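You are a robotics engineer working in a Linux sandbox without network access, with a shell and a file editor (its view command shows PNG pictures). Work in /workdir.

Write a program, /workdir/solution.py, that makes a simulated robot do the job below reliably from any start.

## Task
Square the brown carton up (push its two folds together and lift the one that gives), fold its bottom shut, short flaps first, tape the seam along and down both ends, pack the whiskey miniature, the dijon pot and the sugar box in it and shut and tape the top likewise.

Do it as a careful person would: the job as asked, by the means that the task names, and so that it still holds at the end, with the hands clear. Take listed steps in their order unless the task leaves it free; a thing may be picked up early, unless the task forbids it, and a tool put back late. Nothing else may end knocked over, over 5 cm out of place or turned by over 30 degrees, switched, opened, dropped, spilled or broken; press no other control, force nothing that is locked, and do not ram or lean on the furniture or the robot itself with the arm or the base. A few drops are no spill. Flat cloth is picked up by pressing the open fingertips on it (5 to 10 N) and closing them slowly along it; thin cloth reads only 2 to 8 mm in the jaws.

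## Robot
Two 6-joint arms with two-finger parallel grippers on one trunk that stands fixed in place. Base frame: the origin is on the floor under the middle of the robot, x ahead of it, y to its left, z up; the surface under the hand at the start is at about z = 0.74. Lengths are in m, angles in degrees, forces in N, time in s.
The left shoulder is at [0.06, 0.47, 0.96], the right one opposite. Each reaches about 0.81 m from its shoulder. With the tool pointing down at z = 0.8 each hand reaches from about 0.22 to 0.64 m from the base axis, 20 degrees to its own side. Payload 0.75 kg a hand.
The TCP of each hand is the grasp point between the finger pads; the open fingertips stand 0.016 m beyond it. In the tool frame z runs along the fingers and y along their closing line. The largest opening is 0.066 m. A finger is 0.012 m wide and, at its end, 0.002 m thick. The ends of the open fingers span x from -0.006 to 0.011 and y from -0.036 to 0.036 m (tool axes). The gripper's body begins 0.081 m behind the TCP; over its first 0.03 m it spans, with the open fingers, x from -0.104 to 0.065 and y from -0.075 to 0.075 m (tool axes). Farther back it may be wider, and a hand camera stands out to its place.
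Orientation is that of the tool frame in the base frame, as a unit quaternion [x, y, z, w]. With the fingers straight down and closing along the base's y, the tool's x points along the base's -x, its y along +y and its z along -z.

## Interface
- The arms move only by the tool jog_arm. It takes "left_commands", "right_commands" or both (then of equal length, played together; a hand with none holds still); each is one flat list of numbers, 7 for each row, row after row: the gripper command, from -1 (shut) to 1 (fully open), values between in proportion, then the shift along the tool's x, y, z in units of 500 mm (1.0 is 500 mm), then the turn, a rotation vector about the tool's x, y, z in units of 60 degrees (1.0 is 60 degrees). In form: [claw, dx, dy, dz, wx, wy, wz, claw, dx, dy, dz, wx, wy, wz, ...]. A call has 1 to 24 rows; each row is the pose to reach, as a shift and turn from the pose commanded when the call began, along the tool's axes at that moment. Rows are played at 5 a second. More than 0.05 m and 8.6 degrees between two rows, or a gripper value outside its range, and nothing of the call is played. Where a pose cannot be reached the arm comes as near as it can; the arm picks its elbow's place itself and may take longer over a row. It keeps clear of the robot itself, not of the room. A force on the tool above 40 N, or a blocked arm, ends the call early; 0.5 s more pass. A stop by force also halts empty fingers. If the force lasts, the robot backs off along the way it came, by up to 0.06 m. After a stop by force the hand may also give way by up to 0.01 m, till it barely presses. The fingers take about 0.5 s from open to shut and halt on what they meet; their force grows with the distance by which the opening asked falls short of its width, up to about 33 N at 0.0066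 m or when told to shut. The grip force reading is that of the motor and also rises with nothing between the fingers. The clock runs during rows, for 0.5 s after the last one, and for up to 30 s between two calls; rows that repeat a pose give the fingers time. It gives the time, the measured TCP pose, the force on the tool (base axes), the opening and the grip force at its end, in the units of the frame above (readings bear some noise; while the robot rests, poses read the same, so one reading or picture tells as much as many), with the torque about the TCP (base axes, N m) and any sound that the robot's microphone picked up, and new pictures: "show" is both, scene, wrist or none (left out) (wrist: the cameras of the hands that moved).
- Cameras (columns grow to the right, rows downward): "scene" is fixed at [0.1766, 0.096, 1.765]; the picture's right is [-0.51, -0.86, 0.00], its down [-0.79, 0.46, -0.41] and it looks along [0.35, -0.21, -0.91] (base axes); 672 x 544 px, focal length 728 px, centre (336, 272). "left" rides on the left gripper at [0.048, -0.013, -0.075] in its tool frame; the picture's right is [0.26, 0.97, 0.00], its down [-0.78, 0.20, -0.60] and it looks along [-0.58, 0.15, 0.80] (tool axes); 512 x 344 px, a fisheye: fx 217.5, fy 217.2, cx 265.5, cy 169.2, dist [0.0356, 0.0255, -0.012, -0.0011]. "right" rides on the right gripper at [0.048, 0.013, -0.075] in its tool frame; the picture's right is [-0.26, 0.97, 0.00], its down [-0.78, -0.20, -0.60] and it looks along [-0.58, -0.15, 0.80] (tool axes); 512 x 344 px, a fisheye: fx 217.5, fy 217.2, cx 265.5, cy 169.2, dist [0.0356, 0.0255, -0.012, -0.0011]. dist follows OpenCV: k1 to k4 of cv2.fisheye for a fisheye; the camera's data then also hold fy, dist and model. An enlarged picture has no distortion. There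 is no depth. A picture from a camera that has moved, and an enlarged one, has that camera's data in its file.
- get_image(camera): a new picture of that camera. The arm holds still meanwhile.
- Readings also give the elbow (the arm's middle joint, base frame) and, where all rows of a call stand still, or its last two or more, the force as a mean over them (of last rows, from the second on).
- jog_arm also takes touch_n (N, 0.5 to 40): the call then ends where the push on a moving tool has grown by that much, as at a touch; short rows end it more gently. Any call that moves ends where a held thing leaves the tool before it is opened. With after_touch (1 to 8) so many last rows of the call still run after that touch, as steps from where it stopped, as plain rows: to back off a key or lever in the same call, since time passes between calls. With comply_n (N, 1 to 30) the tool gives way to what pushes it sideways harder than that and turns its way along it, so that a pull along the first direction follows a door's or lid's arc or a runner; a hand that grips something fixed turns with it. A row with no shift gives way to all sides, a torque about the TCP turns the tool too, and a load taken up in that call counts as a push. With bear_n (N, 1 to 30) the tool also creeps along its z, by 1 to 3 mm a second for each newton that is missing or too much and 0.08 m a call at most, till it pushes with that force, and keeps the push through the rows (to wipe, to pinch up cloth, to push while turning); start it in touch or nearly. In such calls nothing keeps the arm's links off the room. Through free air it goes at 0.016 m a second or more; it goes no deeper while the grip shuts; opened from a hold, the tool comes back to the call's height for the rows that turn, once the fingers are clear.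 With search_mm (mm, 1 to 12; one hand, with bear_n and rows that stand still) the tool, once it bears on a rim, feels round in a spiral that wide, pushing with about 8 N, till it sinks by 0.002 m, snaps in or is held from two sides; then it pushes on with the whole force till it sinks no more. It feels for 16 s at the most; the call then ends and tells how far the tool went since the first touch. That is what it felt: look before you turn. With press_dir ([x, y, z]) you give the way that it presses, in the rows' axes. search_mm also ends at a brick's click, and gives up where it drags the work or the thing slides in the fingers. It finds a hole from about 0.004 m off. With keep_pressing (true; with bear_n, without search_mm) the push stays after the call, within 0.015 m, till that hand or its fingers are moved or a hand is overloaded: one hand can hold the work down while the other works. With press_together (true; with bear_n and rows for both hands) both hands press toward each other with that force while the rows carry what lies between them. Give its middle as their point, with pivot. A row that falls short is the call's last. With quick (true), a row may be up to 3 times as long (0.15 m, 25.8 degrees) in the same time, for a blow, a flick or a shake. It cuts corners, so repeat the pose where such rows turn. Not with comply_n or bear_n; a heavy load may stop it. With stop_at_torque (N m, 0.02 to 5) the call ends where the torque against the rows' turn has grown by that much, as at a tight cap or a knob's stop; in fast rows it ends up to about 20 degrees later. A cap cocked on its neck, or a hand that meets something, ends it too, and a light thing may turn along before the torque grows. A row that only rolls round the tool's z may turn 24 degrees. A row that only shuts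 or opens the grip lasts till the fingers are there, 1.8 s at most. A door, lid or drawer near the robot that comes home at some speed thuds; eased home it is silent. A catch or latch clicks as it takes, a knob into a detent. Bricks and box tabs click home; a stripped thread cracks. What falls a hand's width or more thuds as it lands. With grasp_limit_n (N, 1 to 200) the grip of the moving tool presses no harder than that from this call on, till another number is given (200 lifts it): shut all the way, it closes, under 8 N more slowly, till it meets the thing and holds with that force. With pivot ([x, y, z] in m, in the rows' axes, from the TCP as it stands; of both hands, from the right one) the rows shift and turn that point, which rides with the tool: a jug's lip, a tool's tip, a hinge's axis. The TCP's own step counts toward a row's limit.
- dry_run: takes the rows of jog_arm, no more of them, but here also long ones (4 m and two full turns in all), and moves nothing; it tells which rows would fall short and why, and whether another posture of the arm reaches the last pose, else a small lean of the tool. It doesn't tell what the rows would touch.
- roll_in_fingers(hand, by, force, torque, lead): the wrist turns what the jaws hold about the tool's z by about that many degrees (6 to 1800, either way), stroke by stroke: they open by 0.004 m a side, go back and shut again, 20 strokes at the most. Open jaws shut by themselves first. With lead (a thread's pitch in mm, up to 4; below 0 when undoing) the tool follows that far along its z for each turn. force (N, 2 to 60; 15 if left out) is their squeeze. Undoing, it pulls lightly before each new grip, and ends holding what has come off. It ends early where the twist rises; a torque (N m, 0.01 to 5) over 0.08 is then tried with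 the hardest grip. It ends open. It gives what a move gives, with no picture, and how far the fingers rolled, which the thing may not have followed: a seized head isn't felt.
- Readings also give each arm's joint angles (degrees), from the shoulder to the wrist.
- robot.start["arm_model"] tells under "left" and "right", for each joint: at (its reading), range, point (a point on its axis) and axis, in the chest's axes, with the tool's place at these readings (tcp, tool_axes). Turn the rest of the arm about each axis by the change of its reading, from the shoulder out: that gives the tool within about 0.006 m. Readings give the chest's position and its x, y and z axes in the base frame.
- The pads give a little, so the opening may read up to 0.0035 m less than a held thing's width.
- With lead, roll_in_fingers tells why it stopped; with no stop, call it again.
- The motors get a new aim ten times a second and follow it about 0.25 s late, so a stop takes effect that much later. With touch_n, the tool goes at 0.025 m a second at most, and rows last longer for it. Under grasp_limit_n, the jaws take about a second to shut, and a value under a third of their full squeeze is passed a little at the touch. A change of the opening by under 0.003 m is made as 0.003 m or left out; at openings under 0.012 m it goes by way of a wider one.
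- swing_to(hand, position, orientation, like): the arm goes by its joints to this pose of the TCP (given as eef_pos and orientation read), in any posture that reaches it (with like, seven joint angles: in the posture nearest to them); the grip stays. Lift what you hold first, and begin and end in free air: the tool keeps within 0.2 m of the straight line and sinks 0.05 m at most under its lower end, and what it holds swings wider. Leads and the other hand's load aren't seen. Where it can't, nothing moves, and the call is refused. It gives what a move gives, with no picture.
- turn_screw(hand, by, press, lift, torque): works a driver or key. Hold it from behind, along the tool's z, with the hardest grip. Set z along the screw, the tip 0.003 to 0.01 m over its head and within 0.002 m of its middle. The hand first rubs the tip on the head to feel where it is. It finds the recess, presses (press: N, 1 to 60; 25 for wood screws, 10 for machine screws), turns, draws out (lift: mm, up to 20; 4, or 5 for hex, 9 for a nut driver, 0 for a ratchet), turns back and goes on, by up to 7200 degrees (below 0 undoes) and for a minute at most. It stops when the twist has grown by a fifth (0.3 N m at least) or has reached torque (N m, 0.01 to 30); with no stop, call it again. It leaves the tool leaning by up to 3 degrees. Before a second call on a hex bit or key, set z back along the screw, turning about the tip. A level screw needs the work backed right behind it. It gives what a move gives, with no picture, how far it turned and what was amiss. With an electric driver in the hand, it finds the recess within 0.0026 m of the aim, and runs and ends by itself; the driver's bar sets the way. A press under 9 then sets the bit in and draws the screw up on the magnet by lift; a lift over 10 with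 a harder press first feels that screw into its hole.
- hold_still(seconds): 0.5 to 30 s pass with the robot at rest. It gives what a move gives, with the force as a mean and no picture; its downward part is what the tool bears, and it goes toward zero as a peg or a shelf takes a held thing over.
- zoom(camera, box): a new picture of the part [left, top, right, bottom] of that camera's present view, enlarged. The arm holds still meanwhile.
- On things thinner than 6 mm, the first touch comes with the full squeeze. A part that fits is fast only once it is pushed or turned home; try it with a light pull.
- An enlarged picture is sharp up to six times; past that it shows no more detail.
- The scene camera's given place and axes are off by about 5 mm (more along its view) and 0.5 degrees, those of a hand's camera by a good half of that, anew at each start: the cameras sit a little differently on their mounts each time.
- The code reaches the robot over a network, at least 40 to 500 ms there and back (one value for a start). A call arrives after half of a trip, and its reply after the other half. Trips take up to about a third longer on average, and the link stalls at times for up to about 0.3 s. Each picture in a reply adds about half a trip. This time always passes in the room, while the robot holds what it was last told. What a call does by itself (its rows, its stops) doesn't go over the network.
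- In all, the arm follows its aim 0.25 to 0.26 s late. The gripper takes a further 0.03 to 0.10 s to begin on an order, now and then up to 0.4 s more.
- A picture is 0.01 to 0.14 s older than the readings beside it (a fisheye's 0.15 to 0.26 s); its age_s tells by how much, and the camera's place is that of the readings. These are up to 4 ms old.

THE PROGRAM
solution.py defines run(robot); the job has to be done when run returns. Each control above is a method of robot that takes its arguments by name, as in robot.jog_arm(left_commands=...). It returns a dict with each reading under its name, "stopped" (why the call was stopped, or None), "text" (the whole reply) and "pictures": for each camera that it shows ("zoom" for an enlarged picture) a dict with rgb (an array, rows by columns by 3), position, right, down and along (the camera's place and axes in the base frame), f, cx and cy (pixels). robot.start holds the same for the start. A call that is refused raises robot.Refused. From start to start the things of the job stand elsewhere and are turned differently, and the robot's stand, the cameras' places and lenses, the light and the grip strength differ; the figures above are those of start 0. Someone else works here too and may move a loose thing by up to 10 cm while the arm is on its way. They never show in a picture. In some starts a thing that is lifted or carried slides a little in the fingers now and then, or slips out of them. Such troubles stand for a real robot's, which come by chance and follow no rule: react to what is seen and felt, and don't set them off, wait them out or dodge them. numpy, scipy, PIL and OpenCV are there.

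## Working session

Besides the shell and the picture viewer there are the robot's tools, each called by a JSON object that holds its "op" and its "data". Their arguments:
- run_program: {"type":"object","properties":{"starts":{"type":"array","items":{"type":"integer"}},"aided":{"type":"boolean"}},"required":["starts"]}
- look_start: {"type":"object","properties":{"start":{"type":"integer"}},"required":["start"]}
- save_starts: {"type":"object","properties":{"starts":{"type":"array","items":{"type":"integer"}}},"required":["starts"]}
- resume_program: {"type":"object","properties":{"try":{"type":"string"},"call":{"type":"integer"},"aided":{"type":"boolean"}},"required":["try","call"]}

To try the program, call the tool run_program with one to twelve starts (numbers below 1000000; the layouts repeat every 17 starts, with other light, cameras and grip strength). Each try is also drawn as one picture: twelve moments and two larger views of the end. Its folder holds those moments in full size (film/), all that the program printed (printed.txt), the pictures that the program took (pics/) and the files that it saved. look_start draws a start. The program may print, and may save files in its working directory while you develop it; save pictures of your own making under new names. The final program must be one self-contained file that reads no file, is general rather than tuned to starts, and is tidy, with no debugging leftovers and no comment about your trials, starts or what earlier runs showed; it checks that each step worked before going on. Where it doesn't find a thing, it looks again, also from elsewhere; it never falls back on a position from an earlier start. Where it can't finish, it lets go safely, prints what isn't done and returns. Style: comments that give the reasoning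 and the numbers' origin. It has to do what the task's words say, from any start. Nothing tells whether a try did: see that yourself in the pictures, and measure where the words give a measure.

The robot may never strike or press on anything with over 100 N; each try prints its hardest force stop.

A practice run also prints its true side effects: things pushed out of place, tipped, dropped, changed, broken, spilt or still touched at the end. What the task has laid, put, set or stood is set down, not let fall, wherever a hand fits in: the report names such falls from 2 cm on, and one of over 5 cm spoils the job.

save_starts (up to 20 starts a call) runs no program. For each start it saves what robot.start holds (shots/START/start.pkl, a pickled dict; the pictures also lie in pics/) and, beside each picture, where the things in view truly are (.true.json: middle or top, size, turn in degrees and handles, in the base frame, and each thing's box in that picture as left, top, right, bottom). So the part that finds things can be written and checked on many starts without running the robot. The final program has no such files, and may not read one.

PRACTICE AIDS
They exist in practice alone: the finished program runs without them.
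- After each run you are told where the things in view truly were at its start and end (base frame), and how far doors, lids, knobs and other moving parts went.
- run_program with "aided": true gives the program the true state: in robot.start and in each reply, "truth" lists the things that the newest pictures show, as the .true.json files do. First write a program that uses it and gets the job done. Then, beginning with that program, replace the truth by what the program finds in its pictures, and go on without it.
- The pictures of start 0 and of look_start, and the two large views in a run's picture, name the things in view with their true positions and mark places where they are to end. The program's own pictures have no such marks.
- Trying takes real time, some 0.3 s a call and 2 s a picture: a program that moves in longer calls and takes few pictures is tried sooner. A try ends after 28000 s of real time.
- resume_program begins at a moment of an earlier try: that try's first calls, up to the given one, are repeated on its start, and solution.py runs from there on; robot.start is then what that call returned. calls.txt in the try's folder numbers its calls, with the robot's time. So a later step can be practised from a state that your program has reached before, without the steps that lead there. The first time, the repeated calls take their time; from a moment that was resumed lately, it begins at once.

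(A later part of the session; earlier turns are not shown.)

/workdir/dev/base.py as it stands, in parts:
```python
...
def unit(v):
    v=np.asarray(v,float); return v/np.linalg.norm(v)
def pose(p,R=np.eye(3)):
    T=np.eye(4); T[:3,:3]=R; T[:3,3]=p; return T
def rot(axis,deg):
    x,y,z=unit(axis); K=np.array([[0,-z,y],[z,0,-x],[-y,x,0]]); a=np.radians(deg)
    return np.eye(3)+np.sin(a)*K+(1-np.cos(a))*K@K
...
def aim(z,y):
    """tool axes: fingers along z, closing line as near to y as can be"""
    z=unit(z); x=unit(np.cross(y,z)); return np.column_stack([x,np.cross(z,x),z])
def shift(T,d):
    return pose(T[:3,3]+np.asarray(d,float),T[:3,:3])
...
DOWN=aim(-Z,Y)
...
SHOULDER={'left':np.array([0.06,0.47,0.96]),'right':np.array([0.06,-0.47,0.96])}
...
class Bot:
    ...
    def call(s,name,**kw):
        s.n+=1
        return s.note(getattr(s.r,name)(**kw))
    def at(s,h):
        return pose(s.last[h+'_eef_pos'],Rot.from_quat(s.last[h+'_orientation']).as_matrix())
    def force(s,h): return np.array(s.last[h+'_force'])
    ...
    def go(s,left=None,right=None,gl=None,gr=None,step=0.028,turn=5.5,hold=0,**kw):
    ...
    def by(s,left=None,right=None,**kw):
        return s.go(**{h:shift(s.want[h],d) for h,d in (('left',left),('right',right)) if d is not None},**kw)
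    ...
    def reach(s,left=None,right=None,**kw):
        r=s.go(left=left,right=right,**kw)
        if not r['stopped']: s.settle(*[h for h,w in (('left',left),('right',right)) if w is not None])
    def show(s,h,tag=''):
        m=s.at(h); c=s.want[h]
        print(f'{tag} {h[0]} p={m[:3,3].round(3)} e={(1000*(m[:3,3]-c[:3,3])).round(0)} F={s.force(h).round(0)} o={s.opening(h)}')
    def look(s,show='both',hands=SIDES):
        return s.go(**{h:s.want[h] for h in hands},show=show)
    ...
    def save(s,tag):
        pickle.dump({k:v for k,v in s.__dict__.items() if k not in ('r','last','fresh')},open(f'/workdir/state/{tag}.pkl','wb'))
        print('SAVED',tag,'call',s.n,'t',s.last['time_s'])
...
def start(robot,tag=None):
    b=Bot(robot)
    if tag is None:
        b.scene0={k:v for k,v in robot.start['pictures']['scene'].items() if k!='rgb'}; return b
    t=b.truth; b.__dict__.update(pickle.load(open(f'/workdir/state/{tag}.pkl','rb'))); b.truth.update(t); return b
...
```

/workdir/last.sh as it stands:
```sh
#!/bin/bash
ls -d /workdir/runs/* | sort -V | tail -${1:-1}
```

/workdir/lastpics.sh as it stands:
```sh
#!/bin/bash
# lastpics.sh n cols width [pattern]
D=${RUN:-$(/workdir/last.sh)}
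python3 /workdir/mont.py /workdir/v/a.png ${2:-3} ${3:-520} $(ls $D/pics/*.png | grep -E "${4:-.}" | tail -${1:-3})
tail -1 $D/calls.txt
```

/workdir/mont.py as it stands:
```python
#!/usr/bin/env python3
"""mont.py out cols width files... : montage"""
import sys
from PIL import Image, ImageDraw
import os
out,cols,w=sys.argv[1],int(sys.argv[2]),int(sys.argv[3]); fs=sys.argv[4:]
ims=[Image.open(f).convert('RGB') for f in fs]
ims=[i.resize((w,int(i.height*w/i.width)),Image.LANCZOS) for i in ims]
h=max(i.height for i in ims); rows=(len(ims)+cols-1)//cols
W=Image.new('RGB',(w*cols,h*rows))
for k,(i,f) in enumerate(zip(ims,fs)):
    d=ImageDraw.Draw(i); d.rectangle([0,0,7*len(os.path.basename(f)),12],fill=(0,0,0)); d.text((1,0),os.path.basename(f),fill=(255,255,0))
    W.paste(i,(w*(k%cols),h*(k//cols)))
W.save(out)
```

{"op": "run_program", "data": {"starts": [5], "aided": true}}

```text
start 5: the program ran to its end; ended at 27 s after 21 calls; force stops 0; side effects: parcel is still touched; parcel right is still touched; parcel back is still touched; picture: runs/022_start5/film.png
truly, at the start (base frame, m): brown carton middle [0.472, -0.029, 0.754], turned -90.0 degrees; whiskey miniature middle [0.428, 0.197, 0.792], turned 85.0 degrees; brown carton inside top [0.428, -0.029, 0.825], turned -90.0 degrees; dijon pot middle [0.527, 0.25, 0.785], turned -83.0 degrees; sugar box middle [0.621, 0.118, 0.791], turned 100.0 degrees; brown carton back bottom flap middle [0.385, -0.169, 0.763], turned to 0.0 degrees (shut 90.0, open 0.0); brown carton front bottom flap middle [0.386, -0.029, 0.754], turned to 0.0 degrees (shut 90.0, open 0.0); brown carton left bottom flap middle [0.39, 0.001, 0.76], turned to 0.0 degrees (shut 90.0, open 0.0); brown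 carton back wall middle [0.472, -0.169, 0.763], turned to 178.0 degrees (shut 90.0, open 0.0); brown carton left wall middle [0.472, 0.001, 0.76], turned to 2.0 degrees (shut 90.0, open 0.0); grey packing board middle [0.497, -0.1, 0.746], turned -90.0 degrees; brown carton back top flap middle [0.558, -0.17, 0.763], turned to 0.0 degrees (shut 90.0, open 0.0); brown carton left top flap middle [0.555, 0.0, 0.76], turned to 0.0 degrees (shut 90.0, open 0.0); brown carton front top flap middle [0.559, -0.03, 0.754], turned to 0.0 degrees (shut 90.0, open 0.0)
truly, at the end (base frame, m): brown carton middle [0.488, 0.009, 0.754], turned -90.0 degrees; whiskey miniature middle [0.428, 0.197, 0.792], turned 85.0 degrees; brown carton inside top [0.443, 0.009, 0.825], turned -90.0 degrees; dijon pot middle [0.527, 0.25, 0.785], turned -83.0 degrees; sugar box middle [0.626, 0.122, 0.791], turned 104.0 degrees; brown carton left wall middle [0.488, 0.04, 0.767], turned to 8.0 degrees (shut 90.0, open 0.0); brown carton right wall middle [0.487, -0.161, 0.764], turned to 8.0 degrees (shut 90.0, open 0.0); brown carton back wall middle [0.487, -0.13, 0.777], turned to 172.0 degrees (shut 90.0, open 0.0); brown carton left bottom flap middle [0.406, 0.04, 0.767], turned to 0.0 degrees (shut 90.0, open 0.0); brown carton left top flap middle [0.571, 0.039, 0.767], turned to 0.0 degrees (shut 90.0, open 0.0); brown carton right top flap middle [0.569, -0.161, 0.763], turned to -0.0 degrees (shut 90.0, open 0.0); brown carton right bottom flap middle [0.404, -0.16, 0.763], turned to -0.0 degrees (shut 90.0, open 0.0); brown carton front bottom flap middle [0.402, 0.009, 0.754], turned to 0.1 degrees (shut 90.0, open 0.0); brown carton back top flap middle [0.573, -0.131, 0.777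], turned to 0.0 degrees (shut 90.0, open 0.0); brown carton back bottom flap middle [0.4, -0.129, 0.777], turned to 0.0 degrees (shut 90.0, open 0.0); brown carton front top flap middle [0.574, 0.008, 0.754], turned to 0.1 degrees (shut 90.0, open 0.0)
truly, parts that move: brown carton back bottom flap turns from 90 (shut) to 0 (open) degrees: 0 at the start, 0 to 0 on the way, 0 at the end; brown carton front bottom flap turns from 90 (shut) to 0 (open) degrees: 0 at the start, 0 to 0.1 on the way, 0.1 at the end; brown carton left bottom flap turns from 90 (shut) to 0 (open) degrees: 0 at the start, 0 to 0 on the way, 0 at the end; brown carton back wall turns from 90 (shut) to 0 (open) degrees: 178 at the start, 172 to 178 on the way, 172 at the end; brown carton left wall turns from 90 (shut) to 0 (open) degrees: 2 at the start, 2 to 8 on the way, 8 at the end; brown carton back top flap turns from 90 (shut) to 0 (open) degrees: 0 at the start, 0 to 0 on the way, 0 at the end; brown carton left top flap turns from 90 (shut) to 0 (open) degrees: 0 at the start, 0 to 0 on the way, 0 at the end; brown carton front top flap turns from 90 (shut) to 0 (open) degrees: 0 at the start, 0 to 0.1 on the way, 0.1 at the end
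{'left': np.float64(0.7601498113220981), 'right': np.float64(0.7515498113220982)}
SAVED sq call 8 t 11.4
0.009 0.03 (2.0, 0.762) [ 7. -0. -2.] [-12. -12.   5.] [ 0.004  0.019 -0.003]
0.009 0.045 (2.0, 0.762) [ 8.  3. -1.] [-10. -19.   8.] [ 0.008  0.025 -0.003]
0.009 0.06 (2.0, 0.762) [7. 7. 0.] [-10. -27.  10.] [ 0.012  0.032 -0.003]
0.009 0.075 (2.0, 0.762) [ 8. 11.  2.] [-13. -33.  14.] [ 0.019  0.036 -0.003]
  lift (7.7, 0.776) [  0. -23.  -5.]
```

```bash
cd /workdir
python3 - <<'E'
import json,glob,numpy as np
for s in range(17):
    T={}
    for f in glob.glob(f'/workdir/shots/{s}/pics/*.true.json'):
        for t in json.load(open(f))['things']: T[t['name']]=t
    c=T['brown carton']; b=T['grey packing board']
    o=f"{s:2d} board {b['centre'][0]:.2f},{b['centre'][1]:.2f} carton {c['centre'][0]:.2f},{c['centre'][1]:.2f},{c['yaw']+90:.0f} |"
    for k in ('whiskey miniature','dijon pot','sugar box'):
        if k in T:
            p=T[k]['centre']; o+=f" {k[0]} {p[0]:.2f},{p[1]:.2f},{p[2]:.3f} t{T[k]['tilt']} r{np.hypot(p[0]-.06,p[1]-.47):.2f}"
    print(o, [k for k in T if not any(w in k for w in ('carton','whiskey','dijon','sugar','board','gun'))])
E
python3 mont.py v/a.png 6 320 $(for s in $(seq 0 16); do echo shots/$s/pics/000_scene.png; done)
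```

```text
 0 board 0.50,-0.22 carton 0.47,-0.15,1 | w 0.47,0.25,0.759 t91 r0.46 d 0.45,0.06,0.785 t0 r0.57 s 0.63,0.08,0.791 t0 r0.69 []Traceback (most recent call last):
  File "<stdin>", line 6, in <module>
KeyError: 'brown carton'
```

View /workdir/v/a.png

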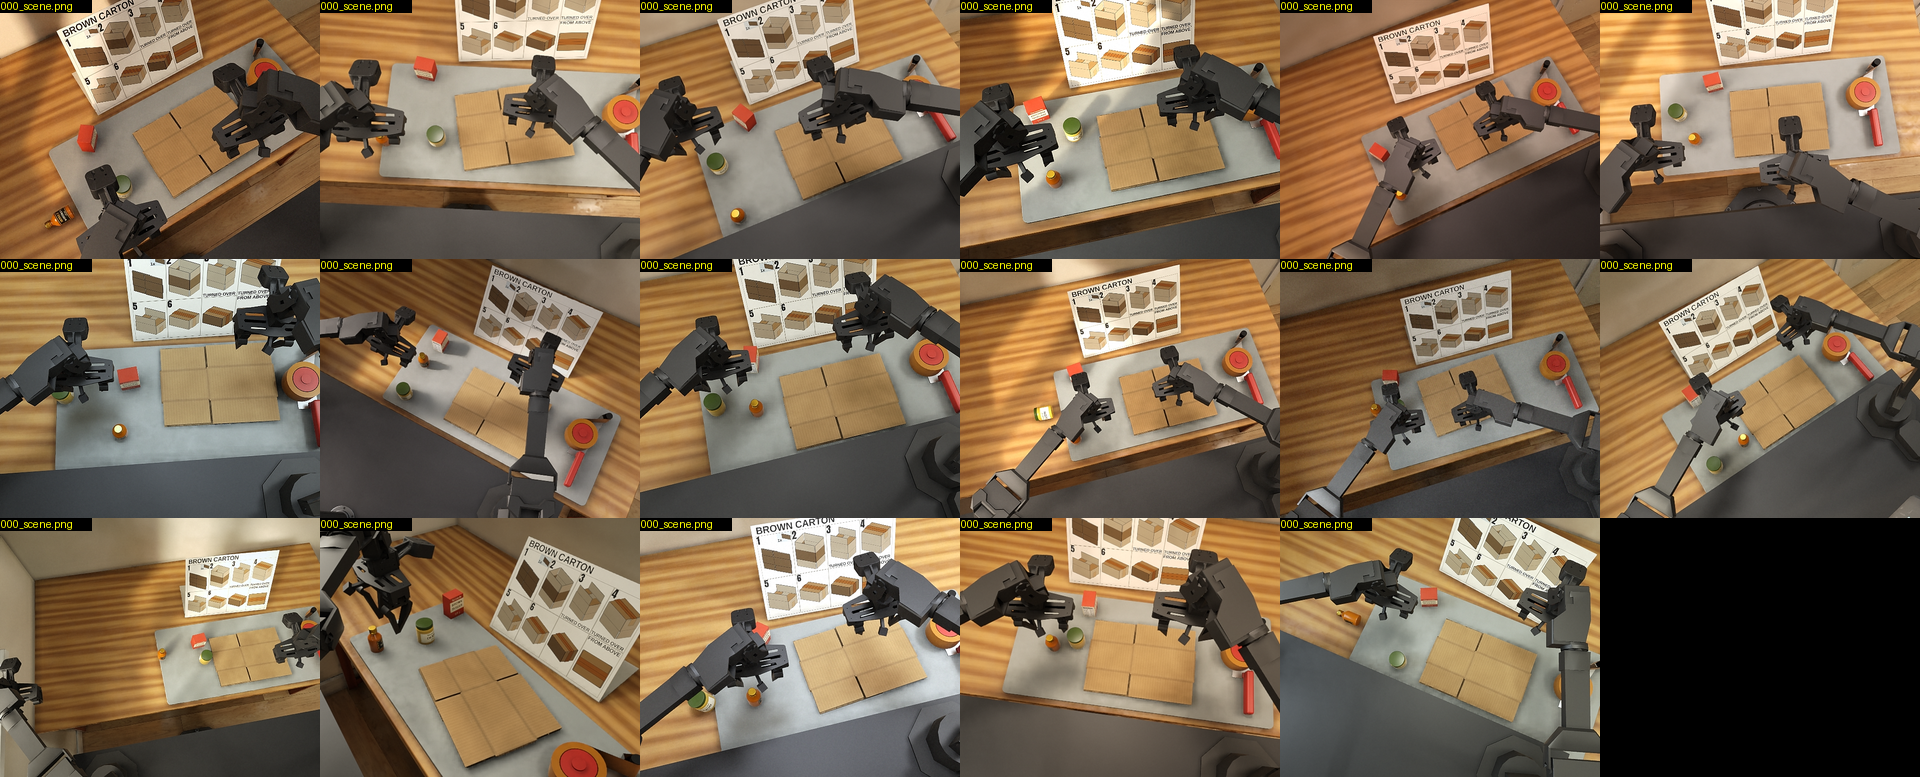

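```bash
cd /workdir; python3 - <<'E'
import json,glob,numpy as np
for s in range(17):
    T={}
    for f in glob.glob(f'/workdir/shots/{s}/pics/*.true.json'):
        for t in json.load(open(f))['things']: T[t['name']]=t
    c=T['brown carton inside']; b=T['grey packing board']
    o=f"{s:2d} board {b['centre'][0]:.2f},{b['centre'][1]:.2f} carton {c['top'][0]+.044:.2f},{c['top'][1]:.2f},{c['yaw']+90:.0f} |"
    for k in ('whiskey miniature','dijon pot','sugar box'):
        if k in T:
            p=T[k]['centre']; o+=f" {k[0]} {p[0]:.2f},{p[1]:.2f},{p[2]:.3f} t{T[k]['tilt']} r{np.hypot(p[0]-.06,p[1]-.47):.2f}"
    print(o, [k for k in T if not any(w in k for w in ('carton','whiskey','dijon','sugar','board','gun'))])
E
```

```text
 0 board 0.50,-0.22 carton 0.47,-0.15,1 | w 0.47,0.25,0.759 t91 r0.46 d 0.45,0.06,0.785 t0 r0.57 s 0.63,0.08,0.791 t0 r0.69 []
 1 board 0.45,-0.17 carton 0.43,-0.08,11 | w 0.37,0.24,0.792 t0 r0.39 d 0.39,0.09,0.785 t0 r0.50 s 0.60,0.14,0.791 t0 r0.63 []
 2 board 0.35,-0.16 carton 0.32,-0.09,0 | w 0.23,0.20,0.792 t0 r0.32 d 0.39,0.21,0.785 t0 r0.42 s 0.51,0.09,0.791 t0 r0.59 []
 3 board 0.46,-0.16 carton 0.43,-0.10,0 | w 0.37,0.15,0.792 t0 r0.44 d 0.51,0.08,0.785 t0 r0.59 s 0.59,0.18,0.791 t0 r0.60 []
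 4 board 0.40,-0.12 carton 0.43,-0.07,2 | w 0.31,0.24,0.792 t0 r0.33 d 0.39,0.16,0.785 t0 r0.45 s 0.48,0.26,0.791 t0 r0.47 []
 5 board 0.50,-0.10 carton 0.47,-0.03,0 | w 0.43,0.20,0.792 t0 r0.46 d 0.53,0.25,0.785 t0 r0.52 s 0.62,0.12,0.791 t0 r0.66 []
 6 board 0.35,-0.24 carton 0.40,-0.23,-1 | w 0.27,-0.01,0.792 t0 r0.52 d 0.40,0.15,0.785 t0 r0.46 s 0.42,-0.04,0.791 t0 r0.63 []
 7 board 0.40,-0.27 carton 0.37,-0.20,0 | w 0.41,0.08,0.792 t0 r0.52 d 0.27,0.08,0.785 t0 r0.44 s 0.51,0.06,0.791 t0 r0.61 []
 8 board 0.35,-0.27 carton 0.32,-0.20,0 | w 0.35,-0.01,0.792 t0 r0.56 d 0.39,0.11,0.785 t0 r0.49 s 0.50,-0.03,0.791 t0 r0.66 []
 9 board 0.45,-0.23 carton 0.43,-0.16,0 | w 0.34,0.16,0.792 t0 r0.42 d 0.48,0.26,0.766 t91 r0.47 s 0.60,0.10,0.791 t0 r0.65 []
10 board 0.45,-0.22 carton 0.47,-0.09,3 | w 0.51,0.19,0.792 t0 r0.53 d 0.49,0.11,0.785 t0 r0.56 s 0.62,0.11,0.791 t0 r0.66 []
11 board 0.35,-0.21 carton 0.33,-0.14,0 | w 0.27,0.00,0.792 t0 r0.51 d 0.25,0.14,0.785 t0 r0.38 s 0.52,0.07,0.791 t0 r0.61 []
12 board 0.50,-0.21 carton 0.47,-0.14,0 | w 0.54,0.19,0.792 t0 r0.56 d 0.49,-0.01,0.785 t0 r0.64 s 0.57,0.01,0.791 t0 r0.69 []
13 board 0.50,-0.17 carton 0.53,-0.11,-11 | w 0.37,0.15,0.792 t0 r0.45 d 0.51,0.10,0.785 t0 r0.58 s 0.65,0.17,0.791 t0 r0.66 []
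14 board 0.35,-0.31 carton 0.36,-0.27,5 | w 0.31,-0.01,0.792 t0 r0.54 d 0.34,0.14,0.778 t17 r0.43 s 0.49,-0.06,0.791 t0 r0.68 []
15 board 0.40,-0.18 carton 0.37,-0.11,0 | w 0.38,0.10,0.792 t0 r0.49 d 0.41,0.03,0.785 t0 r0.56 s 0.53,0.01,0.791 t0 r0.66 []
16 board 0.35,-0.27 carton 0.32,-0.20,0 | w 0.32,0.22,0.759 t91 r0.36 d 0.24,-0.01,0.785 t0 r0.51 s 0.48,-0.02,0.791 t0 r0.64 []
```

```bash
cd /workdir; cat > dev/steps.py <<'E'
from base import *
GOODS=('whiskey miniature','dijon pot','sugar box')
def ang(b):
    for k in ('left wall','right wall'):
        if k in b.fresh: return b.fresh[k]['now']
def clear_true(b):
    names=sorted(GOODS,key=lambda n:-b.truth[n]['centre'][1])
    for n,dest in zip(names,([0.36,0.6],[0.46,0.58],[0.42,0.48])):
        t=b.truth[n]; p=np.array(t['centre']); rad=unit([*(p-SHOULDER['left'])[:2],0]); y=np.cross(Z,rad)
        if n=='sugar box':
            y2=rot(Z,t['yaw'])@Y; y=y2*np.sign(y2@y)
        r=np.hypot(*(p-SHOULDER['left'])[:2]); R=aim(-Z,y); tilt=np.clip((r-0.5)/0.2*55,0,40)
        if n=='sugar box': tilt*=np.sign(-R[:,0]@rad)
        R=rot(y,-tilt)@R
        P=pose([p[0],p[1],t['foot_top_z'][0]+0.04],R)
        b.go(left=shift(P,[0,0,0.12]),gl=1); b.reach(left=P); b.go(gl=-1,hold=3)
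        b.by(left=[0,0,0.1])
        a=np.degrees(np.arctan2(dest[1]-.47,dest[0]-.06)-np.arctan2(rad[1],rad[0]))
        Q=pose([*dest,0.782],rot(Z,a)@R)
        b.go(left=shift(Q,[0,0,0.1])); b.go(left=Q,step=0.015); b.go(gl=1,hold=2); b.by(left=[0,0,0.12])
E
cat > solution.py <<'E'
import sys; sys.path.insert(0,'/workdir/dev')
from steps import *
def run(robot):
    b=start(robot)
    clear_true(b)
    b.save('clear')
    c=np.array(b.truth['brown carton']['centre']); x=c[0]; A=c[1]+0.1; C=c[1]-0.24
    RL=rot(X,-35)@DOWN; RR=rot(X,30)@DOWN
    L=lambda y,z: pose(np.array([x,y,z])-0.0153*RL[:,2],RL)
    R=lambda y,z: pose(np.array([x,y,z])-0.0153*RR[:,2]+0.033*RR[:,1],RR)
    b.go(left=L(A+0.02,0.85),right=R(C-0.015,0.85),gl=-1)
    b.reach(left=L(A+0.02,0.775),right=R(C-0.015,0.775),show='both')
    z={}
    for h,F in (('left',L),('right',R)):
        b.by(**{h:[0,0,-0.004]},step=0.004)
        b.by(**{h:[0,0,-0.03]},step=0.003,touch_n=6); z[h]=0.752+b.at(h)[2,3]-F(0,0.752)[2,3]
    print(z)
    b.go(left=L(A+0.02,z['left']-0.001))
    zr=z['right']+0.009; y0=C-0.005
    b.reach(right=R(y0-0.01,zr+0.004)); b.reach(right=R(y0,zr))
    b.go(right=R(C+0.07,zr),step=0.006,show='wrist'); print(ang(b),b.force('right').round(0),b.truth['back wall']['centre'])
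    b.by(right=[0,0,0.02],step=0.004,show='wrist'); print('lift',ang(b),b.force('right').round(0))
    b.save('crack')
    for th in (20,35,50,65,80,90,100,110):
        b.go(right=R(C+0.065+0.14*(1-np.cos(np.radians(th))),0.756+0.14*np.sin(np.radians(th))),step=0.008,show='wrist')
        print(th,ang(b),b.force('right').round(0),b.truth['back wall']['centre'],b.truth['left wall']['centre'])
    b.look('both')
    b.by(right=[0,-0.12,0],step=0.008,show='both'); print('free',ang(b))
    b.call('hold_still',seconds=10); b.look('wrist'); print('free',ang(b))
E
```

```text
(no output)
```

{"op": "run_program", "data": {"starts": [5], "aided": true}}

```text
start 5: the program ran to its end; ended at 112 s after 60 calls; force stops 1, the hardest at 40 N; side effects: parcel board is still touched; parcel right is still touched; parcel back is still touched; picture: runs/023_start5/film.png
truly, at the start (base frame, m): brown carton middle [0.472, -0.029, 0.754], turned -90.0 degrees; whiskey miniature middle [0.428, 0.197, 0.792], turned 85.0 degrees; brown carton inside top [0.428, -0.029, 0.825], turned -90.0 degrees; dijon pot middle [0.527, 0.25, 0.785], turned -83.0 degrees; sugar box middle [0.621, 0.118, 0.791], turned 100.0 degrees; brown carton back bottom flap middle [0.385, -0.169, 0.763], turned to 0.0 degrees (shut 90.0, open 0.0); brown carton front bottom flap middle [0.386, -0.029, 0.754], turned to 0.0 degrees (shut 90.0, open 0.0); brown carton left bottom flap middle [0.39, 0.001, 0.76], turned to 0.0 degrees (shut 90.0, open 0.0); brown carton back wall middle [0.472, -0.169, 0.763], turned to 178.0 degrees (shut 90.0, open 0.0); brown carton left wall middle [0.472, 0.001, 0.76], turned to 2.0 degrees (shut 90.0, open 0.0); grey packing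 board middle [0.497, -0.1, 0.746], turned -90.0 degrees; brown carton back top flap middle [0.558, -0.17, 0.763], turned to 0.0 degrees (shut 90.0, open 0.0); brown carton left top flap middle [0.555, 0.0, 0.76], turned to 0.0 degrees (shut 90.0, open 0.0); brown carton front top flap middle [0.559, -0.03, 0.754], turned to 0.0 degrees (shut 90.0, open 0.0)
truly, at the end (base frame, m): brown carton middle [0.495, -0.035, 0.754], turned -89.0 degrees; whiskey miniature middle [0.456, 0.58, 0.78], turned 137.0 degrees; dijon pot middle [0.356, 0.6, 0.773], turned -34.0 degrees; sugar box middle [0.412, 0.48, 0.779], turned 133.0 degrees; brown carton back wall middle [0.496, -0.087, 0.887], turned to 111.9 degrees (shut 90.0, open 0.0); brown carton left wall middle [0.493, 0.04, 0.821], turned to 68.1 degrees (shut 90.0, open 0.0); brown carton right wall middle [0.498, -0.163, 0.82], turned to 68.1 degrees (shut 90.0, open 0.0); brown carton back top flap middle [0.582, -0.085, 0.887], turned to 0.0 degrees (shut 90.0, open 0.0); brown carton right top flap middle [0.58, -0.161, 0.82], turned to -0.0 degrees (shut 90.0, open 0.0); brown carton left bottom flap middle [0.41, 0.038, 0.821], turned to 0.0 degrees (shut 90.0, open 0.0); brown carton back bottom flap middle [0.41, -0.089, 0.887], turned to 0.0 degrees (shut 90.0, open 0.0); brown carton left top flap middle [0.575, 0.043, 0.821], turned to 0.0 degrees (shut 90.0, open 0.0); brown carton right bottom flap middle [0.415, -0.165, 0.82], turned to 0.0 degrees (shut 90.0, open 0.0); brown carton front bottom flap middle [0.408, -0.037, 0.754], turned to 0.4 degrees (shut 90.0, open 0.0); brown carton front top flap middle [0.581, -0.033, 0.754], turned to 1.2 degrees (shut 90.0, open 0.0); grey packing board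 middle [0.497, -0.1, 0.746], turned -90.0 degrees
truly, parts that move: brown carton back bottom flap turns from 90 (shut) to 0 (open) degrees: 0 at the start, 0 to 0 on the way, 0 at the end; brown carton front bottom flap turns from 90 (shut) to 0 (open) degrees: 0 at the start, 0 to 0.4 on the way, 0.4 at the end; brown carton left bottom flap turns from 90 (shut) to 0 (open) degrees: 0 at the start, 0 to 0 on the way, 0 at the end; brown carton back wall turns from 90 (shut) to 0 (open) degrees: 178 at the start, 45 to 178 on the way, 111.9 at the end; brown carton left wall turns from 90 (shut) to 0 (open) degrees: 2 at the start, 2 to 135 on the way, 68.1 at the end; brown carton back top flap turns from 90 (shut) to 0 (open) degrees: 0 at the start, 0 to 0 on the way, 0 at the end; brown carton left top flap turns from 90 (shut) to 0 (open) degrees: 0 at the start, 0 to 0 on the way, 0 at the end; brown carton front top flap turns from 90 (shut) to 0 (open) degrees: 0 at the start, 0 to 1.3 on the way, 1.2 at the end
SAVED clear call 32 t 60.4
{'left': np.float64(0.7607669737223786), 'right': np.float64(0.7517498113220982)}
2.0 [-12. -31.  12.] [0.486, -0.139, 0.762]
lift 8.4 [  2. -24.  -5.]
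SAVED crack call 48 t 82.0
20 20.1 [ -2. -23.  -0.] [0.485, -0.13, 0.805] [0.484, 0.037, 0.784]
35 41.8 [ -2. -19.   6.] [0.486, -0.104, 0.851] [0.485, 0.05, 0.806]
50 62.1 [-3. -9.  3.] [0.483, -0.067, 0.882] [0.484, 0.069, 0.822]
65 77.5 [ -6. -10.   7.] [0.482, -0.033, 0.896] [0.484, 0.085, 0.829]
80 86.0 [-15. -26.   6.] [0.486, -0.015, 0.899] [0.486, 0.093, 0.831]
90 130.2 [-13. -20.  -1.] [0.484, 0.013, 0.899] [0.485, 0.075, 0.849]
100 135.0 [-16. -31.  -1.] [0.487, 0.025, 0.906] [0.484, 0.088, 0.867]
  stopped: row 4 (right hand): the force on the tool passed its limit at 40 N (the re
110 135.0 [14. 10.  6.] [0.493, 0.03, 0.905] [0.489, 0.093, 0.867]
free 68.9
free 68.1
```

```bash
cd /workdir; ./lastpics.sh 6 3 520
```

```text
60 111.6 s jog_arm
```

View /workdir/v/a.png

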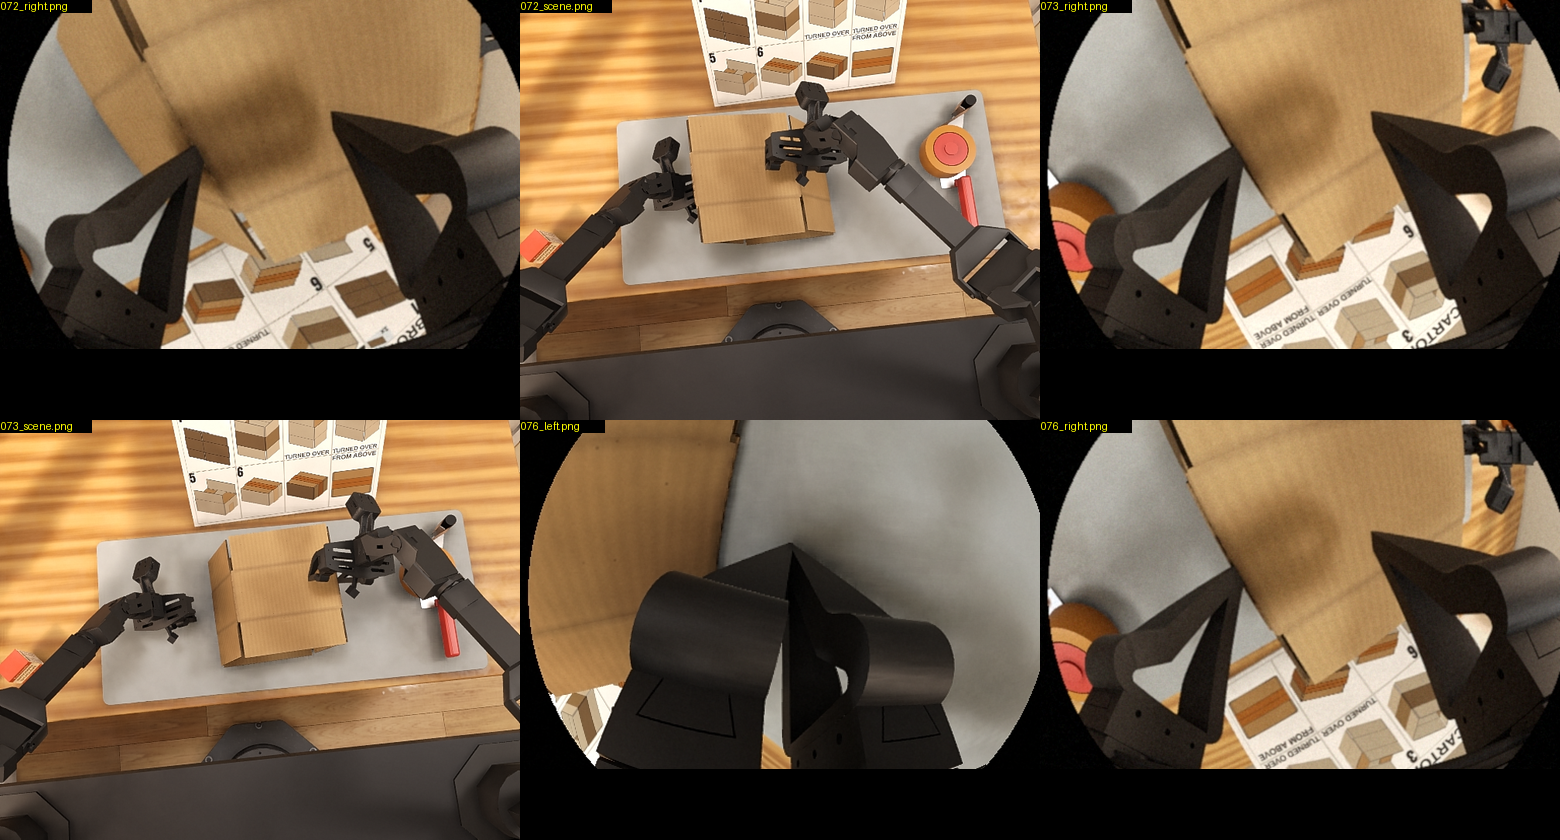

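```bash
cd /workdir; cat > solution.py <<'E'
import sys; sys.path.insert(0,'/workdir/dev')
from steps import *
def run(robot):
    b=start(robot,'crack')
    x=0.472; A=0.071; C=-0.269
    RR=rot(X,30)@DOWN
    R=lambda y,z: pose(np.array([x,y,z])-0.0153*RR[:,2]+0.033*RR[:,1],RR)
    arc=lambda th,o=0.065,dz=0: R(C+o+0.14*(1-np.cos(np.radians(th))),0.756+dz+0.14*np.sin(np.radians(th)))
    b.go(right=[arc(th) for th in (20,35,50)],step=0.008,show='wrist'); print(ang(b))
    def free():
        w=b.want['right']
        b.by(right=[0,-0.02,0.02],step=0.005)
        b.by(right=[0,-0.02,0.08],step=0.008,show='wrist'); print('free',ang(b),b.truth['back wall']['centre'])
        b.call('hold_still',seconds=5); b.look('wrist'); print('free',ang(b))
    free()
    for th in (70,):
        c=np.array(b.truth['back wall']['centre']); 
        b.go(right=R(c[1]-0.115,c[2]+0.03)); b.go(right=R(c[1]-0.115,c[2]-0.012))
        b.go(right=[R(c[1]-0.08,c[2]-0.005),arc(50),arc(65),arc(76)],step=0.008,show='wrist'); print(ang(b))
        free()
        c=np.array(b.truth['back wall']['centre']); 
        b.go(right=R(c[1]-0.115,c[2]+0.03)); b.go(right=R(c[1]-0.115,c[2]-0.012))
        b.go(right=[R(c[1]-0.08,c[2]-0.005),arc(65),arc(76),arc(88)],step=0.008,show='wrist'); print(ang(b))
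        free()
    b.look('both')
E
```

```text
(no output)
```

{"op": "resume_program", "data": {"try": "023_start5", "call": 48, "aided": true}}

```text
start 5: the program ran to its end; ended at 142 s after 22 calls; force stops 0; side effects: parcel board is still touched; parcel right is still touched; parcel left is still touched; picture: runs/024_start5/film.png
truly, at the start (base frame, m): brown carton middle [0.472, -0.029, 0.754], turned -90.0 degrees; whiskey miniature middle [0.428, 0.197, 0.792], turned 85.0 degrees; brown carton inside top [0.428, -0.029, 0.825], turned -90.0 degrees; dijon pot middle [0.527, 0.25, 0.785], turned -83.0 degrees; sugar box middle [0.621, 0.118, 0.791], turned 100.0 degrees; brown carton back bottom flap middle [0.385, -0.169, 0.763], turned to 0.0 degrees (shut 90.0, open 0.0); brown carton front bottom flap middle [0.386, -0.029, 0.754], turned to 0.0 degrees (shut 90.0, open 0.0); brown carton left bottom flap middle [0.39, 0.001, 0.76], turned to 0.0 degrees (shut 90.0, open 0.0); brown carton back wall middle [0.472, -0.169, 0.763], turned to 178.0 degrees (shut 90.0, open 0.0); brown carton left wall middle [0.472, 0.001, 0.76], turned to 2.0 degrees (shut 90.0, open 0.0); grey packing board middle [0.497, -0.1, 0.746], turned -90.0 degrees; brown carton back top flap middle [0.558, -0.17, 0.763], turned to 0.0 degrees (shut 90.0, open 0.0); brown carton left top flap middle [0.555, 0.0, 0.76], turned to 0.0 degrees (shut 90.0, open 0.0); brown carton front top flap middle [0.559, -0.03, 0.754], turned to 0.0 degrees (shut 90.0, open 0.0)
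truly, at the end (base frame, m): brown carton inside top [0.439, 0.047, 0.87], turned -89.0 degrees; dijon pot middle [0.356, 0.6, 0.773], turned -34.0 degrees; sugar box middle [0.412, 0.48, 0.779], turned 133.0 degrees; brown carton left wall middle [0.483, 0.072, 0.823], turned to 39.5 degrees (shut 90.0, open 0.0); brown carton right wall middle [0.485, -0.095, 0.937], turned to 39.5 degrees (shut 90.0, open 0.0); brown carton left bottom flap middle [0.401, 0.071, 0.823], turned to 0.0 degrees (shut 90.0, open 0.0); brown carton back wall middle [0.484, -0.029, 0.949], turned to 140.5 degrees (shut 90.0, open 0.0); brown carton left top flap middle [0.565, 0.073, 0.823], turned to 0.0 degrees (shut 90.0, open 0.0); brown carton right bottom flap middle [0.402, -0.096, 0.937], turned to -0.1 degrees (shut 90.0, open 0.0); brown carton back bottom flap middle [0.398, -0.03, 0.949], turned to 0.0 degrees (shut 90.0, open 0.0); brown carton right top flap middle [0.567, -0.094, 0.937], turned to -0.1 degrees (shut 90.0, open 0.0); brown carton front bottom flap middle [0.397, 0.005, 0.811], turned to 0.3 degrees (shut 90.0, open 0.0); brown carton back top flap middle [0.57, -0.028, 0.949], turned to 0.0 degrees (shut 90.0, open 0.0); grey packing board middle [0.497, -0.1, 0.746], turned -90.0 degrees; carton leaflet middle [0.804, -0.112, 0.873], turned -88.0 degrees; red tape gun middle [0.494, -0.414, 0.781], turned 0.0 degrees
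truly, parts that move: brown carton back bottom flap turns from 90 (shut) to 0 (open) degrees: 0 at the start, 0 to 0 on the way, 0 at the end; brown carton front bottom flap turns from 90 (shut) to 0 (open) degrees: 0 at the start, 0 to 0.4 on the way, 0.3 at the end; brown carton left bottom flap turns from 90 (shut) to 0 (open) degrees: 0 at the start, 0 to 0 on the way, 0 at the end; brown carton back wall turns from 90 (shut) to 0 (open) degrees: 178 at the start, 110.3 to 178 on the way, 140.5 at the end; brown carton left wall turns from 90 (shut) to 0 (open) degrees: 2 at the start, 2 to 69.8 on the way, 39.5 at the end; brown carton back top flap turns from 90 (shut) to 0 (open) degrees: 0 at the start, 0 to 0 on the way, 0 at the end; brown carton left top flap turns from 90 (shut) to 0 (open) degrees: 0 at the start, 0 to 0 on the way, 0 at the end; brown carton front top flap turns from 90 (shut) to 0 (open) degrees: 0 at the start, 0 to 1.7 on the way, 1.3 at the end
63.3
free 18.8 [0.473, -0.142, 0.803]
free 18.8
68.3
free 22.2 [0.479, -0.147, 0.81]
free 19.0
69.8
free 39.5 [0.484, -0.029, 0.949]
free 39.5
```

```bash
cd /workdir; cat > solution.py <<'E'
import sys; sys.path.insert(0,'/workdir/dev')
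from steps import *
def run(robot):
    b=start(robot,'crack')
    x=0.472; A=0.071; C=-0.269
    RR=rot(X,30)@DOWN
    R=lambda y,z: pose(np.array([x,y,z])-0.0153*RR[:,2]+0.033*RR[:,1],RR)
    arc=lambda th,o=0.065,dz=0: R(C+o+0.14*(1-np.cos(np.radians(th))),0.756+dz+0.14*np.sin(np.radians(th)))
    b.go(right=[arc(th) for th in (20,35,50,65,72)],step=0.008,show='wrist'); print(ang(b)); b.show('right'); b.show('left')
    b.save('held')
    for i in range(2):
        b.call('hold_still',seconds=30); b.show('right'); b.show('left')
    b.look('wrist'); print(ang(b))
    b.by(right=[0,-0.03,0.01],step=0.005,show='wrist'); print(ang(b))
    b.by(right=[0,-0.03,0.01],step=0.005,show='wrist'); print(ang(b))
    b.by(right=[0,-0.03,0.08],step=0.008,show='wrist'); print('free',ang(b),b.truth['back wall']['centre'])
    b.call('hold_still',seconds=20); b.look('both'); print('free',ang(b))
E
```

```text
(no output)
```

{"op": "resume_program", "data": {"try": "023_start5", "call": 48, "aided": true}}

```text
start 5: the program ran to its end; ended at 178 s after 9 calls; force stops 0; side effects: parcel board is still touched; parcel left is still touched; picture: runs/025_start5/film.png
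truly, at the start (base frame, m): brown carton middle [0.472, -0.029, 0.754], turned -90.0 degrees; whiskey miniature middle [0.428, 0.197, 0.792], turned 85.0 degrees; brown carton inside top [0.428, -0.029, 0.825], turned -90.0 degrees; dijon pot middle [0.527, 0.25, 0.785], turned -83.0 degrees; sugar box middle [0.621, 0.118, 0.791], turned 100.0 degrees; brown carton back bottom flap middle [0.385, -0.169, 0.763], turned to 0.0 degrees (shut 90.0, open 0.0); brown carton front bottom flap middle [0.386, -0.029, 0.754], turned to 0.0 degrees (shut 90.0, open 0.0); brown carton left bottom flap middle [0.39, 0.001, 0.76], turned to 0.0 degrees (shut 90.0, open 0.0); brown carton back wall middle [0.472, -0.169, 0.763], turned to 178.0 degrees (shut 90.0, open 0.0); brown carton left wall middle [0.472, 0.001, 0.76], turned to 2.0 degrees (shut 90.0, open 0.0); grey packing board middle [0.497, -0.1, 0.746], turned -90.0 degrees; brown carton back top flap middle [0.558, -0.17, 0.763], turned to 0.0 degrees (shut 90.0, open 0.0); brown carton left top flap middle [0.555, 0.0, 0.76], turned to 0.0 degrees (shut 90.0, open 0.0); brown carton front top flap middle [0.559, -0.03, 0.754], turned to 0.0 degrees (shut 90.0, open 0.0)
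truly, at the end (base frame, m): brown carton middle [0.475, -0.01, 0.754], turned -91.0 degrees; whiskey miniature middle [0.456, 0.58, 0.78], turned 137.0 degrees; brown carton inside top [0.431, -0.009, 0.825], turned -91.0 degrees; dijon pot middle [0.356, 0.6, 0.773], turned -34.0 degrees; sugar box middle [0.412, 0.48, 0.779], turned 133.0 degrees; brown carton left wall middle [0.477, 0.037, 0.802], turned to 39.5 degrees (shut 90.0, open 0.0); brown carton left bottom flap middle [0.394, 0.039, 0.802], turned to 0.0 degrees (shut 90.0, open 0.0); brown carton left top flap middle [0.559, 0.035, 0.802], turned to 0.0 degrees (shut 90.0, open 0.0); brown carton front bottom flap middle [0.389, -0.008, 0.754], turned to 0.4 degrees (shut 90.0, open 0.0); brown carton front top flap middle [0.562, -0.012, 0.754], turned to 0.0 degrees (shut 90.0, open 0.0); brown carton back wall middle [0.473, -0.118, 0.847], turned to 140.5 degrees (shut 90.0, open 0.0); grey packing board middle [0.497, -0.1, 0.746], turned -90.0 degrees; brown carton back top flap middle [0.559, -0.12, 0.847], turned to 0.0 degrees (shut 90.0, open 0.0); brown carton back bottom flap middle [0.386, -0.116, 0.847], turned to 0.0 degrees (shut 90.0, open 0.0); brown carton right wall middle [0.472, -0.166, 0.799], turned to 39.5 degrees (shut 90.0, open 0.0); brown carton right bottom flap middle [0.389, -0.163, 0.799], turned to 0.0 degrees (shut 90.0, open 0.0)
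truly, parts that move: brown carton back bottom flap turns from 90 (shut) to 0 (open) degrees: 0 at the start, 0 to 0 on the way, 0 at the end; brown carton front bottom flap turns from 90 (shut) to 0 (open) degrees: 0 at the start, 0 to 0.4 on the way, 0.4 at the end; brown carton left bottom flap turns from 90 (shut) to 0 (open) degrees: 0 at the start, 0 to 0 on the way, 0 at the end; brown carton back wall turns from 90 (shut) to 0 (open) degrees: 178 at the start, 95.8 to 178 on the way, 140.5 at the end; brown carton left wall turns from 90 (shut) to 0 (open) degrees: 2 at the start, 2 to 84.2 on the way, 39.5 at the end; brown carton back top flap turns from 90 (shut) to 0 (open) degrees: 0 at the start, 0 to 0 on the way, 0 at the end; brown carton left top flap turns from 90 (shut) to 0 (open) degrees: 0 at the start, 0 to 0 on the way, 0 at the end; brown carton front top flap turns from 90 (shut) to 0 (open) degrees: 0 at the start, 0 to 0 on the way, 0 at the end
84.0
 r p=[ 0.482 -0.095  0.925] e=[10. -9.  6.] F=[-10. -14.   5.] o=0.066
 l p=[0.481 0.111 0.77 ] e=[ 9. 11. -3.] F=[-1. 12.  5.] o=0.0
SAVED held call 49 t 87.0
 r p=[ 0.482 -0.094  0.924] e=[10. -8.  6.] F=[-1. -9. 10.] o=0.066
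 l p=[0.482 0.111 0.769] e=[10. 11. -3.] F=[-2. 13.  8.] o=0.0
 r p=[ 0.482 -0.094  0.924] e=[10. -8.  6.] F=[ 0. -8. 10.] o=0.066
 l p=[0.482 0.111 0.769] e=[10. 11. -3.] F=[-2. 13.  8.] o=0.0
84.2
74.7
39.5
free 39.5 [0.473, -0.118, 0.847]
free 39.5
```

```bash
cd /workdir
cat > solution.py <<'E'
import sys; sys.path.insert(0,'/workdir/dev')
from steps import *
def run(robot):
    b=start(robot,'crack')
    x=0.472; A=0.071; C=-0.269
    def L(y,z,t=35):
        RL=rot(X,-t)@DOWN; return pose(np.array([x,y,z])-0.0153*RL[:,2],RL)
    def R(y,z,t=30):
        RR=rot(X,t)@DOWN; return pose(np.array([x,y,z])-0.0153*RR[:,2]+0.033*RR[:,1],RR)
    def arc(th):
        o=np.interp(th,[10,50],[0.065,0.05])
        return R(C+o+0.14*(1-np.cos(np.radians(th))),0.756+0.14*np.sin(np.radians(th)),np.interp(th,[20,80],[30,55]))
    b.go(right=[arc(th) for th in (20,35,50,65,80)],step=0.008,show='wrist'); print(ang(b)); b.show('right'); b.show('left')
    la=lambda f: L(A+0.02-0.2*(1-np.cos(np.radians(f))),0.76+0.2*np.sin(np.radians(f)),np.interp(f,[0,20],[35,45]))
    for f in (10,20,30,40,48,53):
        b.go(left=la(f),right=arc(min(88,80+f/3)),step=0.008,show='both' if f==53 else 'wrist'); print(f,ang(b),b.truth['back wall']['centre'],b.truth['left wall']['centre'],b.force('left').round(0),b.force('right').round(0))
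    b.go(left=[la(f) for f in (40,30,20,10)],step=0.008,show='wrist'); print(ang(b))
    b.go(left=shift(la(2),[0,0.005,0]),right=arc(84),step=0.008,show='wrist'); print(ang(b))
    b.by(left=[0,0.04,0.02],right=[0,-0.04,0.02],step=0.008,show='both'); print('free',ang(b),b.truth['back wall']['centre'],b.truth['left wall']['centre'])
    b.save('square')
E
```

```text
(no output)
```

{"op": "resume_program", "data": {"try": "023_start5", "call": 48, "aided": true}}

```text
start 5: the program ran to its end; ended at 106 s after 10 calls; force stops 0; side effects: parcel right is still touched; picture: runs/026_start5/film.png
truly, at the start (base frame, m): brown carton middle [0.472, -0.029, 0.754], turned -90.0 degrees; whiskey miniature middle [0.428, 0.197, 0.792], turned 85.0 degrees; brown carton inside top [0.428, -0.029, 0.825], turned -90.0 degrees; dijon pot middle [0.527, 0.25, 0.785], turned -83.0 degrees; sugar box middle [0.621, 0.118, 0.791], turned 100.0 degrees; brown carton back bottom flap middle [0.385, -0.169, 0.763], turned to 0.0 degrees (shut 90.0, open 0.0); brown carton front bottom flap middle [0.386, -0.029, 0.754], turned to 0.0 degrees (shut 90.0, open 0.0); brown carton left bottom flap middle [0.39, 0.001, 0.76], turned to 0.0 degrees (shut 90.0, open 0.0); brown carton back wall middle [0.472, -0.169, 0.763], turned to 178.0 degrees (shut 90.0, open 0.0); brown carton left wall middle [0.472, 0.001, 0.76], turned to 2.0 degrees (shut 90.0, open 0.0); grey packing board middle [0.497, -0.1, 0.746], turned -90.0 degrees; brown carton back top flap middle [0.558, -0.17, 0.763], turned to 0.0 degrees (shut 90.0, open 0.0); brown carton left top flap middle [0.555, 0.0, 0.76], turned to 0.0 degrees (shut 90.0, open 0.0); brown carton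 front top flap middle [0.559, -0.03, 0.754], turned to 0.0 degrees (shut 90.0, open 0.0)
truly, at the end (base frame, m): brown carton middle [0.472, -0.055, 0.764], turned -91.0 degrees; whiskey miniature middle [0.456, 0.58, 0.78], turned 137.0 degrees; brown carton inside top [0.428, -0.047, 0.836], turned -91.0 degrees; dijon pot middle [0.356, 0.6, 0.773], turned -34.0 degrees; sugar box middle [0.412, 0.48, 0.779], turned 133.0 degrees; brown carton left wall middle [0.474, 0.057, 0.825], turned to 92.8 degrees (shut 90.0, open 0.0); brown carton back wall middle [0.473, -0.034, 0.906], turned to 87.2 degrees (shut 90.0, open 0.0); brown carton right wall middle [0.471, -0.146, 0.846], turned to 92.8 degrees (shut 90.0, open 0.0); brown carton left bottom flap middle [0.391, 0.058, 0.825], turned to 0.0 degrees (shut 90.0, open 0.0); brown carton left top flap middle [0.556, 0.056, 0.824], turned to 0.0 degrees (shut 90.0, open 0.0); brown carton right top flap middle [0.553, -0.147, 0.845], turned to -0.0 degrees (shut 90.0, open 0.0); brown carton back top flap middle [0.559, -0.035, 0.906], turned to 0.0 degrees (shut 90.0, open 0.0); brown carton right bottom flap middle [0.389, -0.145, 0.846], turned to 0.0 degrees (shut 90.0, open 0.0); brown carton back bottom flap middle [0.387, -0.032, 0.907], turned to 0.0 degrees (shut 90.0, open 0.0); grey packing board middle [0.497, -0.1, 0.746], turned -90.0 degrees; brown carton front bottom flap middle [0.386, -0.054, 0.765], turned to 0.1 degrees (shut 90.0, open 0.0)
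truly, parts that move: brown carton back bottom flap turns from 90 (shut) to 0 (open) degrees: 0 at the start, 0 to 0 on the way, 0 at the end; brown carton front bottom flap turns from 90 (shut) to 0 (open) degrees: 0 at the start, 0 to 0.1 on the way, 0.1 at the end; brown carton left bottom flap turns from 90 (shut) to 0 (open) degrees: 0 at the start, 0 to 0 on the way, 0 at the end; brown carton back wall turns from 90 (shut) to 0 (open) degrees: 178 at the start, 45 to 178 on the way, 87.2 at the end; brown carton left wall turns from 90 (shut) to 0 (open) degrees: 2 at the start, 2 to 135.1 on the way, 92.8 at the end; brown carton back top flap turns from 90 (shut) to 0 (open) degrees: 0 at the start, 0 to 0 on the way, 0 at the end; brown carton left top flap turns from 90 (shut) to 0 (open) degrees: 0 at the start, 0 to 0 on the way, 0 at the end; brown carton front top flap turns from 90 (shut) to 0 (open) degrees: 0 at the start, 0 to 0.3 on the way, 0.3 at the end
85.7
 r p=[ 0.481 -0.109  0.93 ] e=[  9. -12.  -0.] F=[-12. -18.   7.] o=0.066
 l p=[0.481 0.111 0.77 ] e=[ 9. 11. -3.] F=[-1. 14.  3.] o=0.0
10 98.9 [0.481, -0.009, 0.915] [0.481, 0.093, 0.861] [11. -0. -7.] [ -9. -14.   5.]
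20 114.4 [0.479, -0.004, 0.933] [0.479, 0.088, 0.897] [11. -2. -5.] [ -8. -13.   3.]
30 127.4 [0.48, -0.009, 0.949] [0.48, 0.072, 0.931] [-0.  6. -4.] [ -8. -12.   3.]
40 135.0 [0.481, -0.019, 0.963] [0.482, 0.055, 0.958] [-2.  8. -5.] [ -8. -14.   6.]
48 135.0 [0.487, -0.028, 0.968] [0.491, 0.046, 0.968] [-15.  25.  -0.] [ -6. -18.   9.]
53 135.1 [0.495, -0.038, 0.972] [0.5, 0.035, 0.976] [-15.  32.  -3.] [ -1. -21.  12.]
121.0
108.9
free 92.8 [0.473, -0.034, 0.906] [0.474, 0.057, 0.825]
SAVED square call 58 t 106.1
```

```bash
cd /workdir; ./lastpics.sh 3 3 600
```

```text
58 106.1 s jog_arm
```

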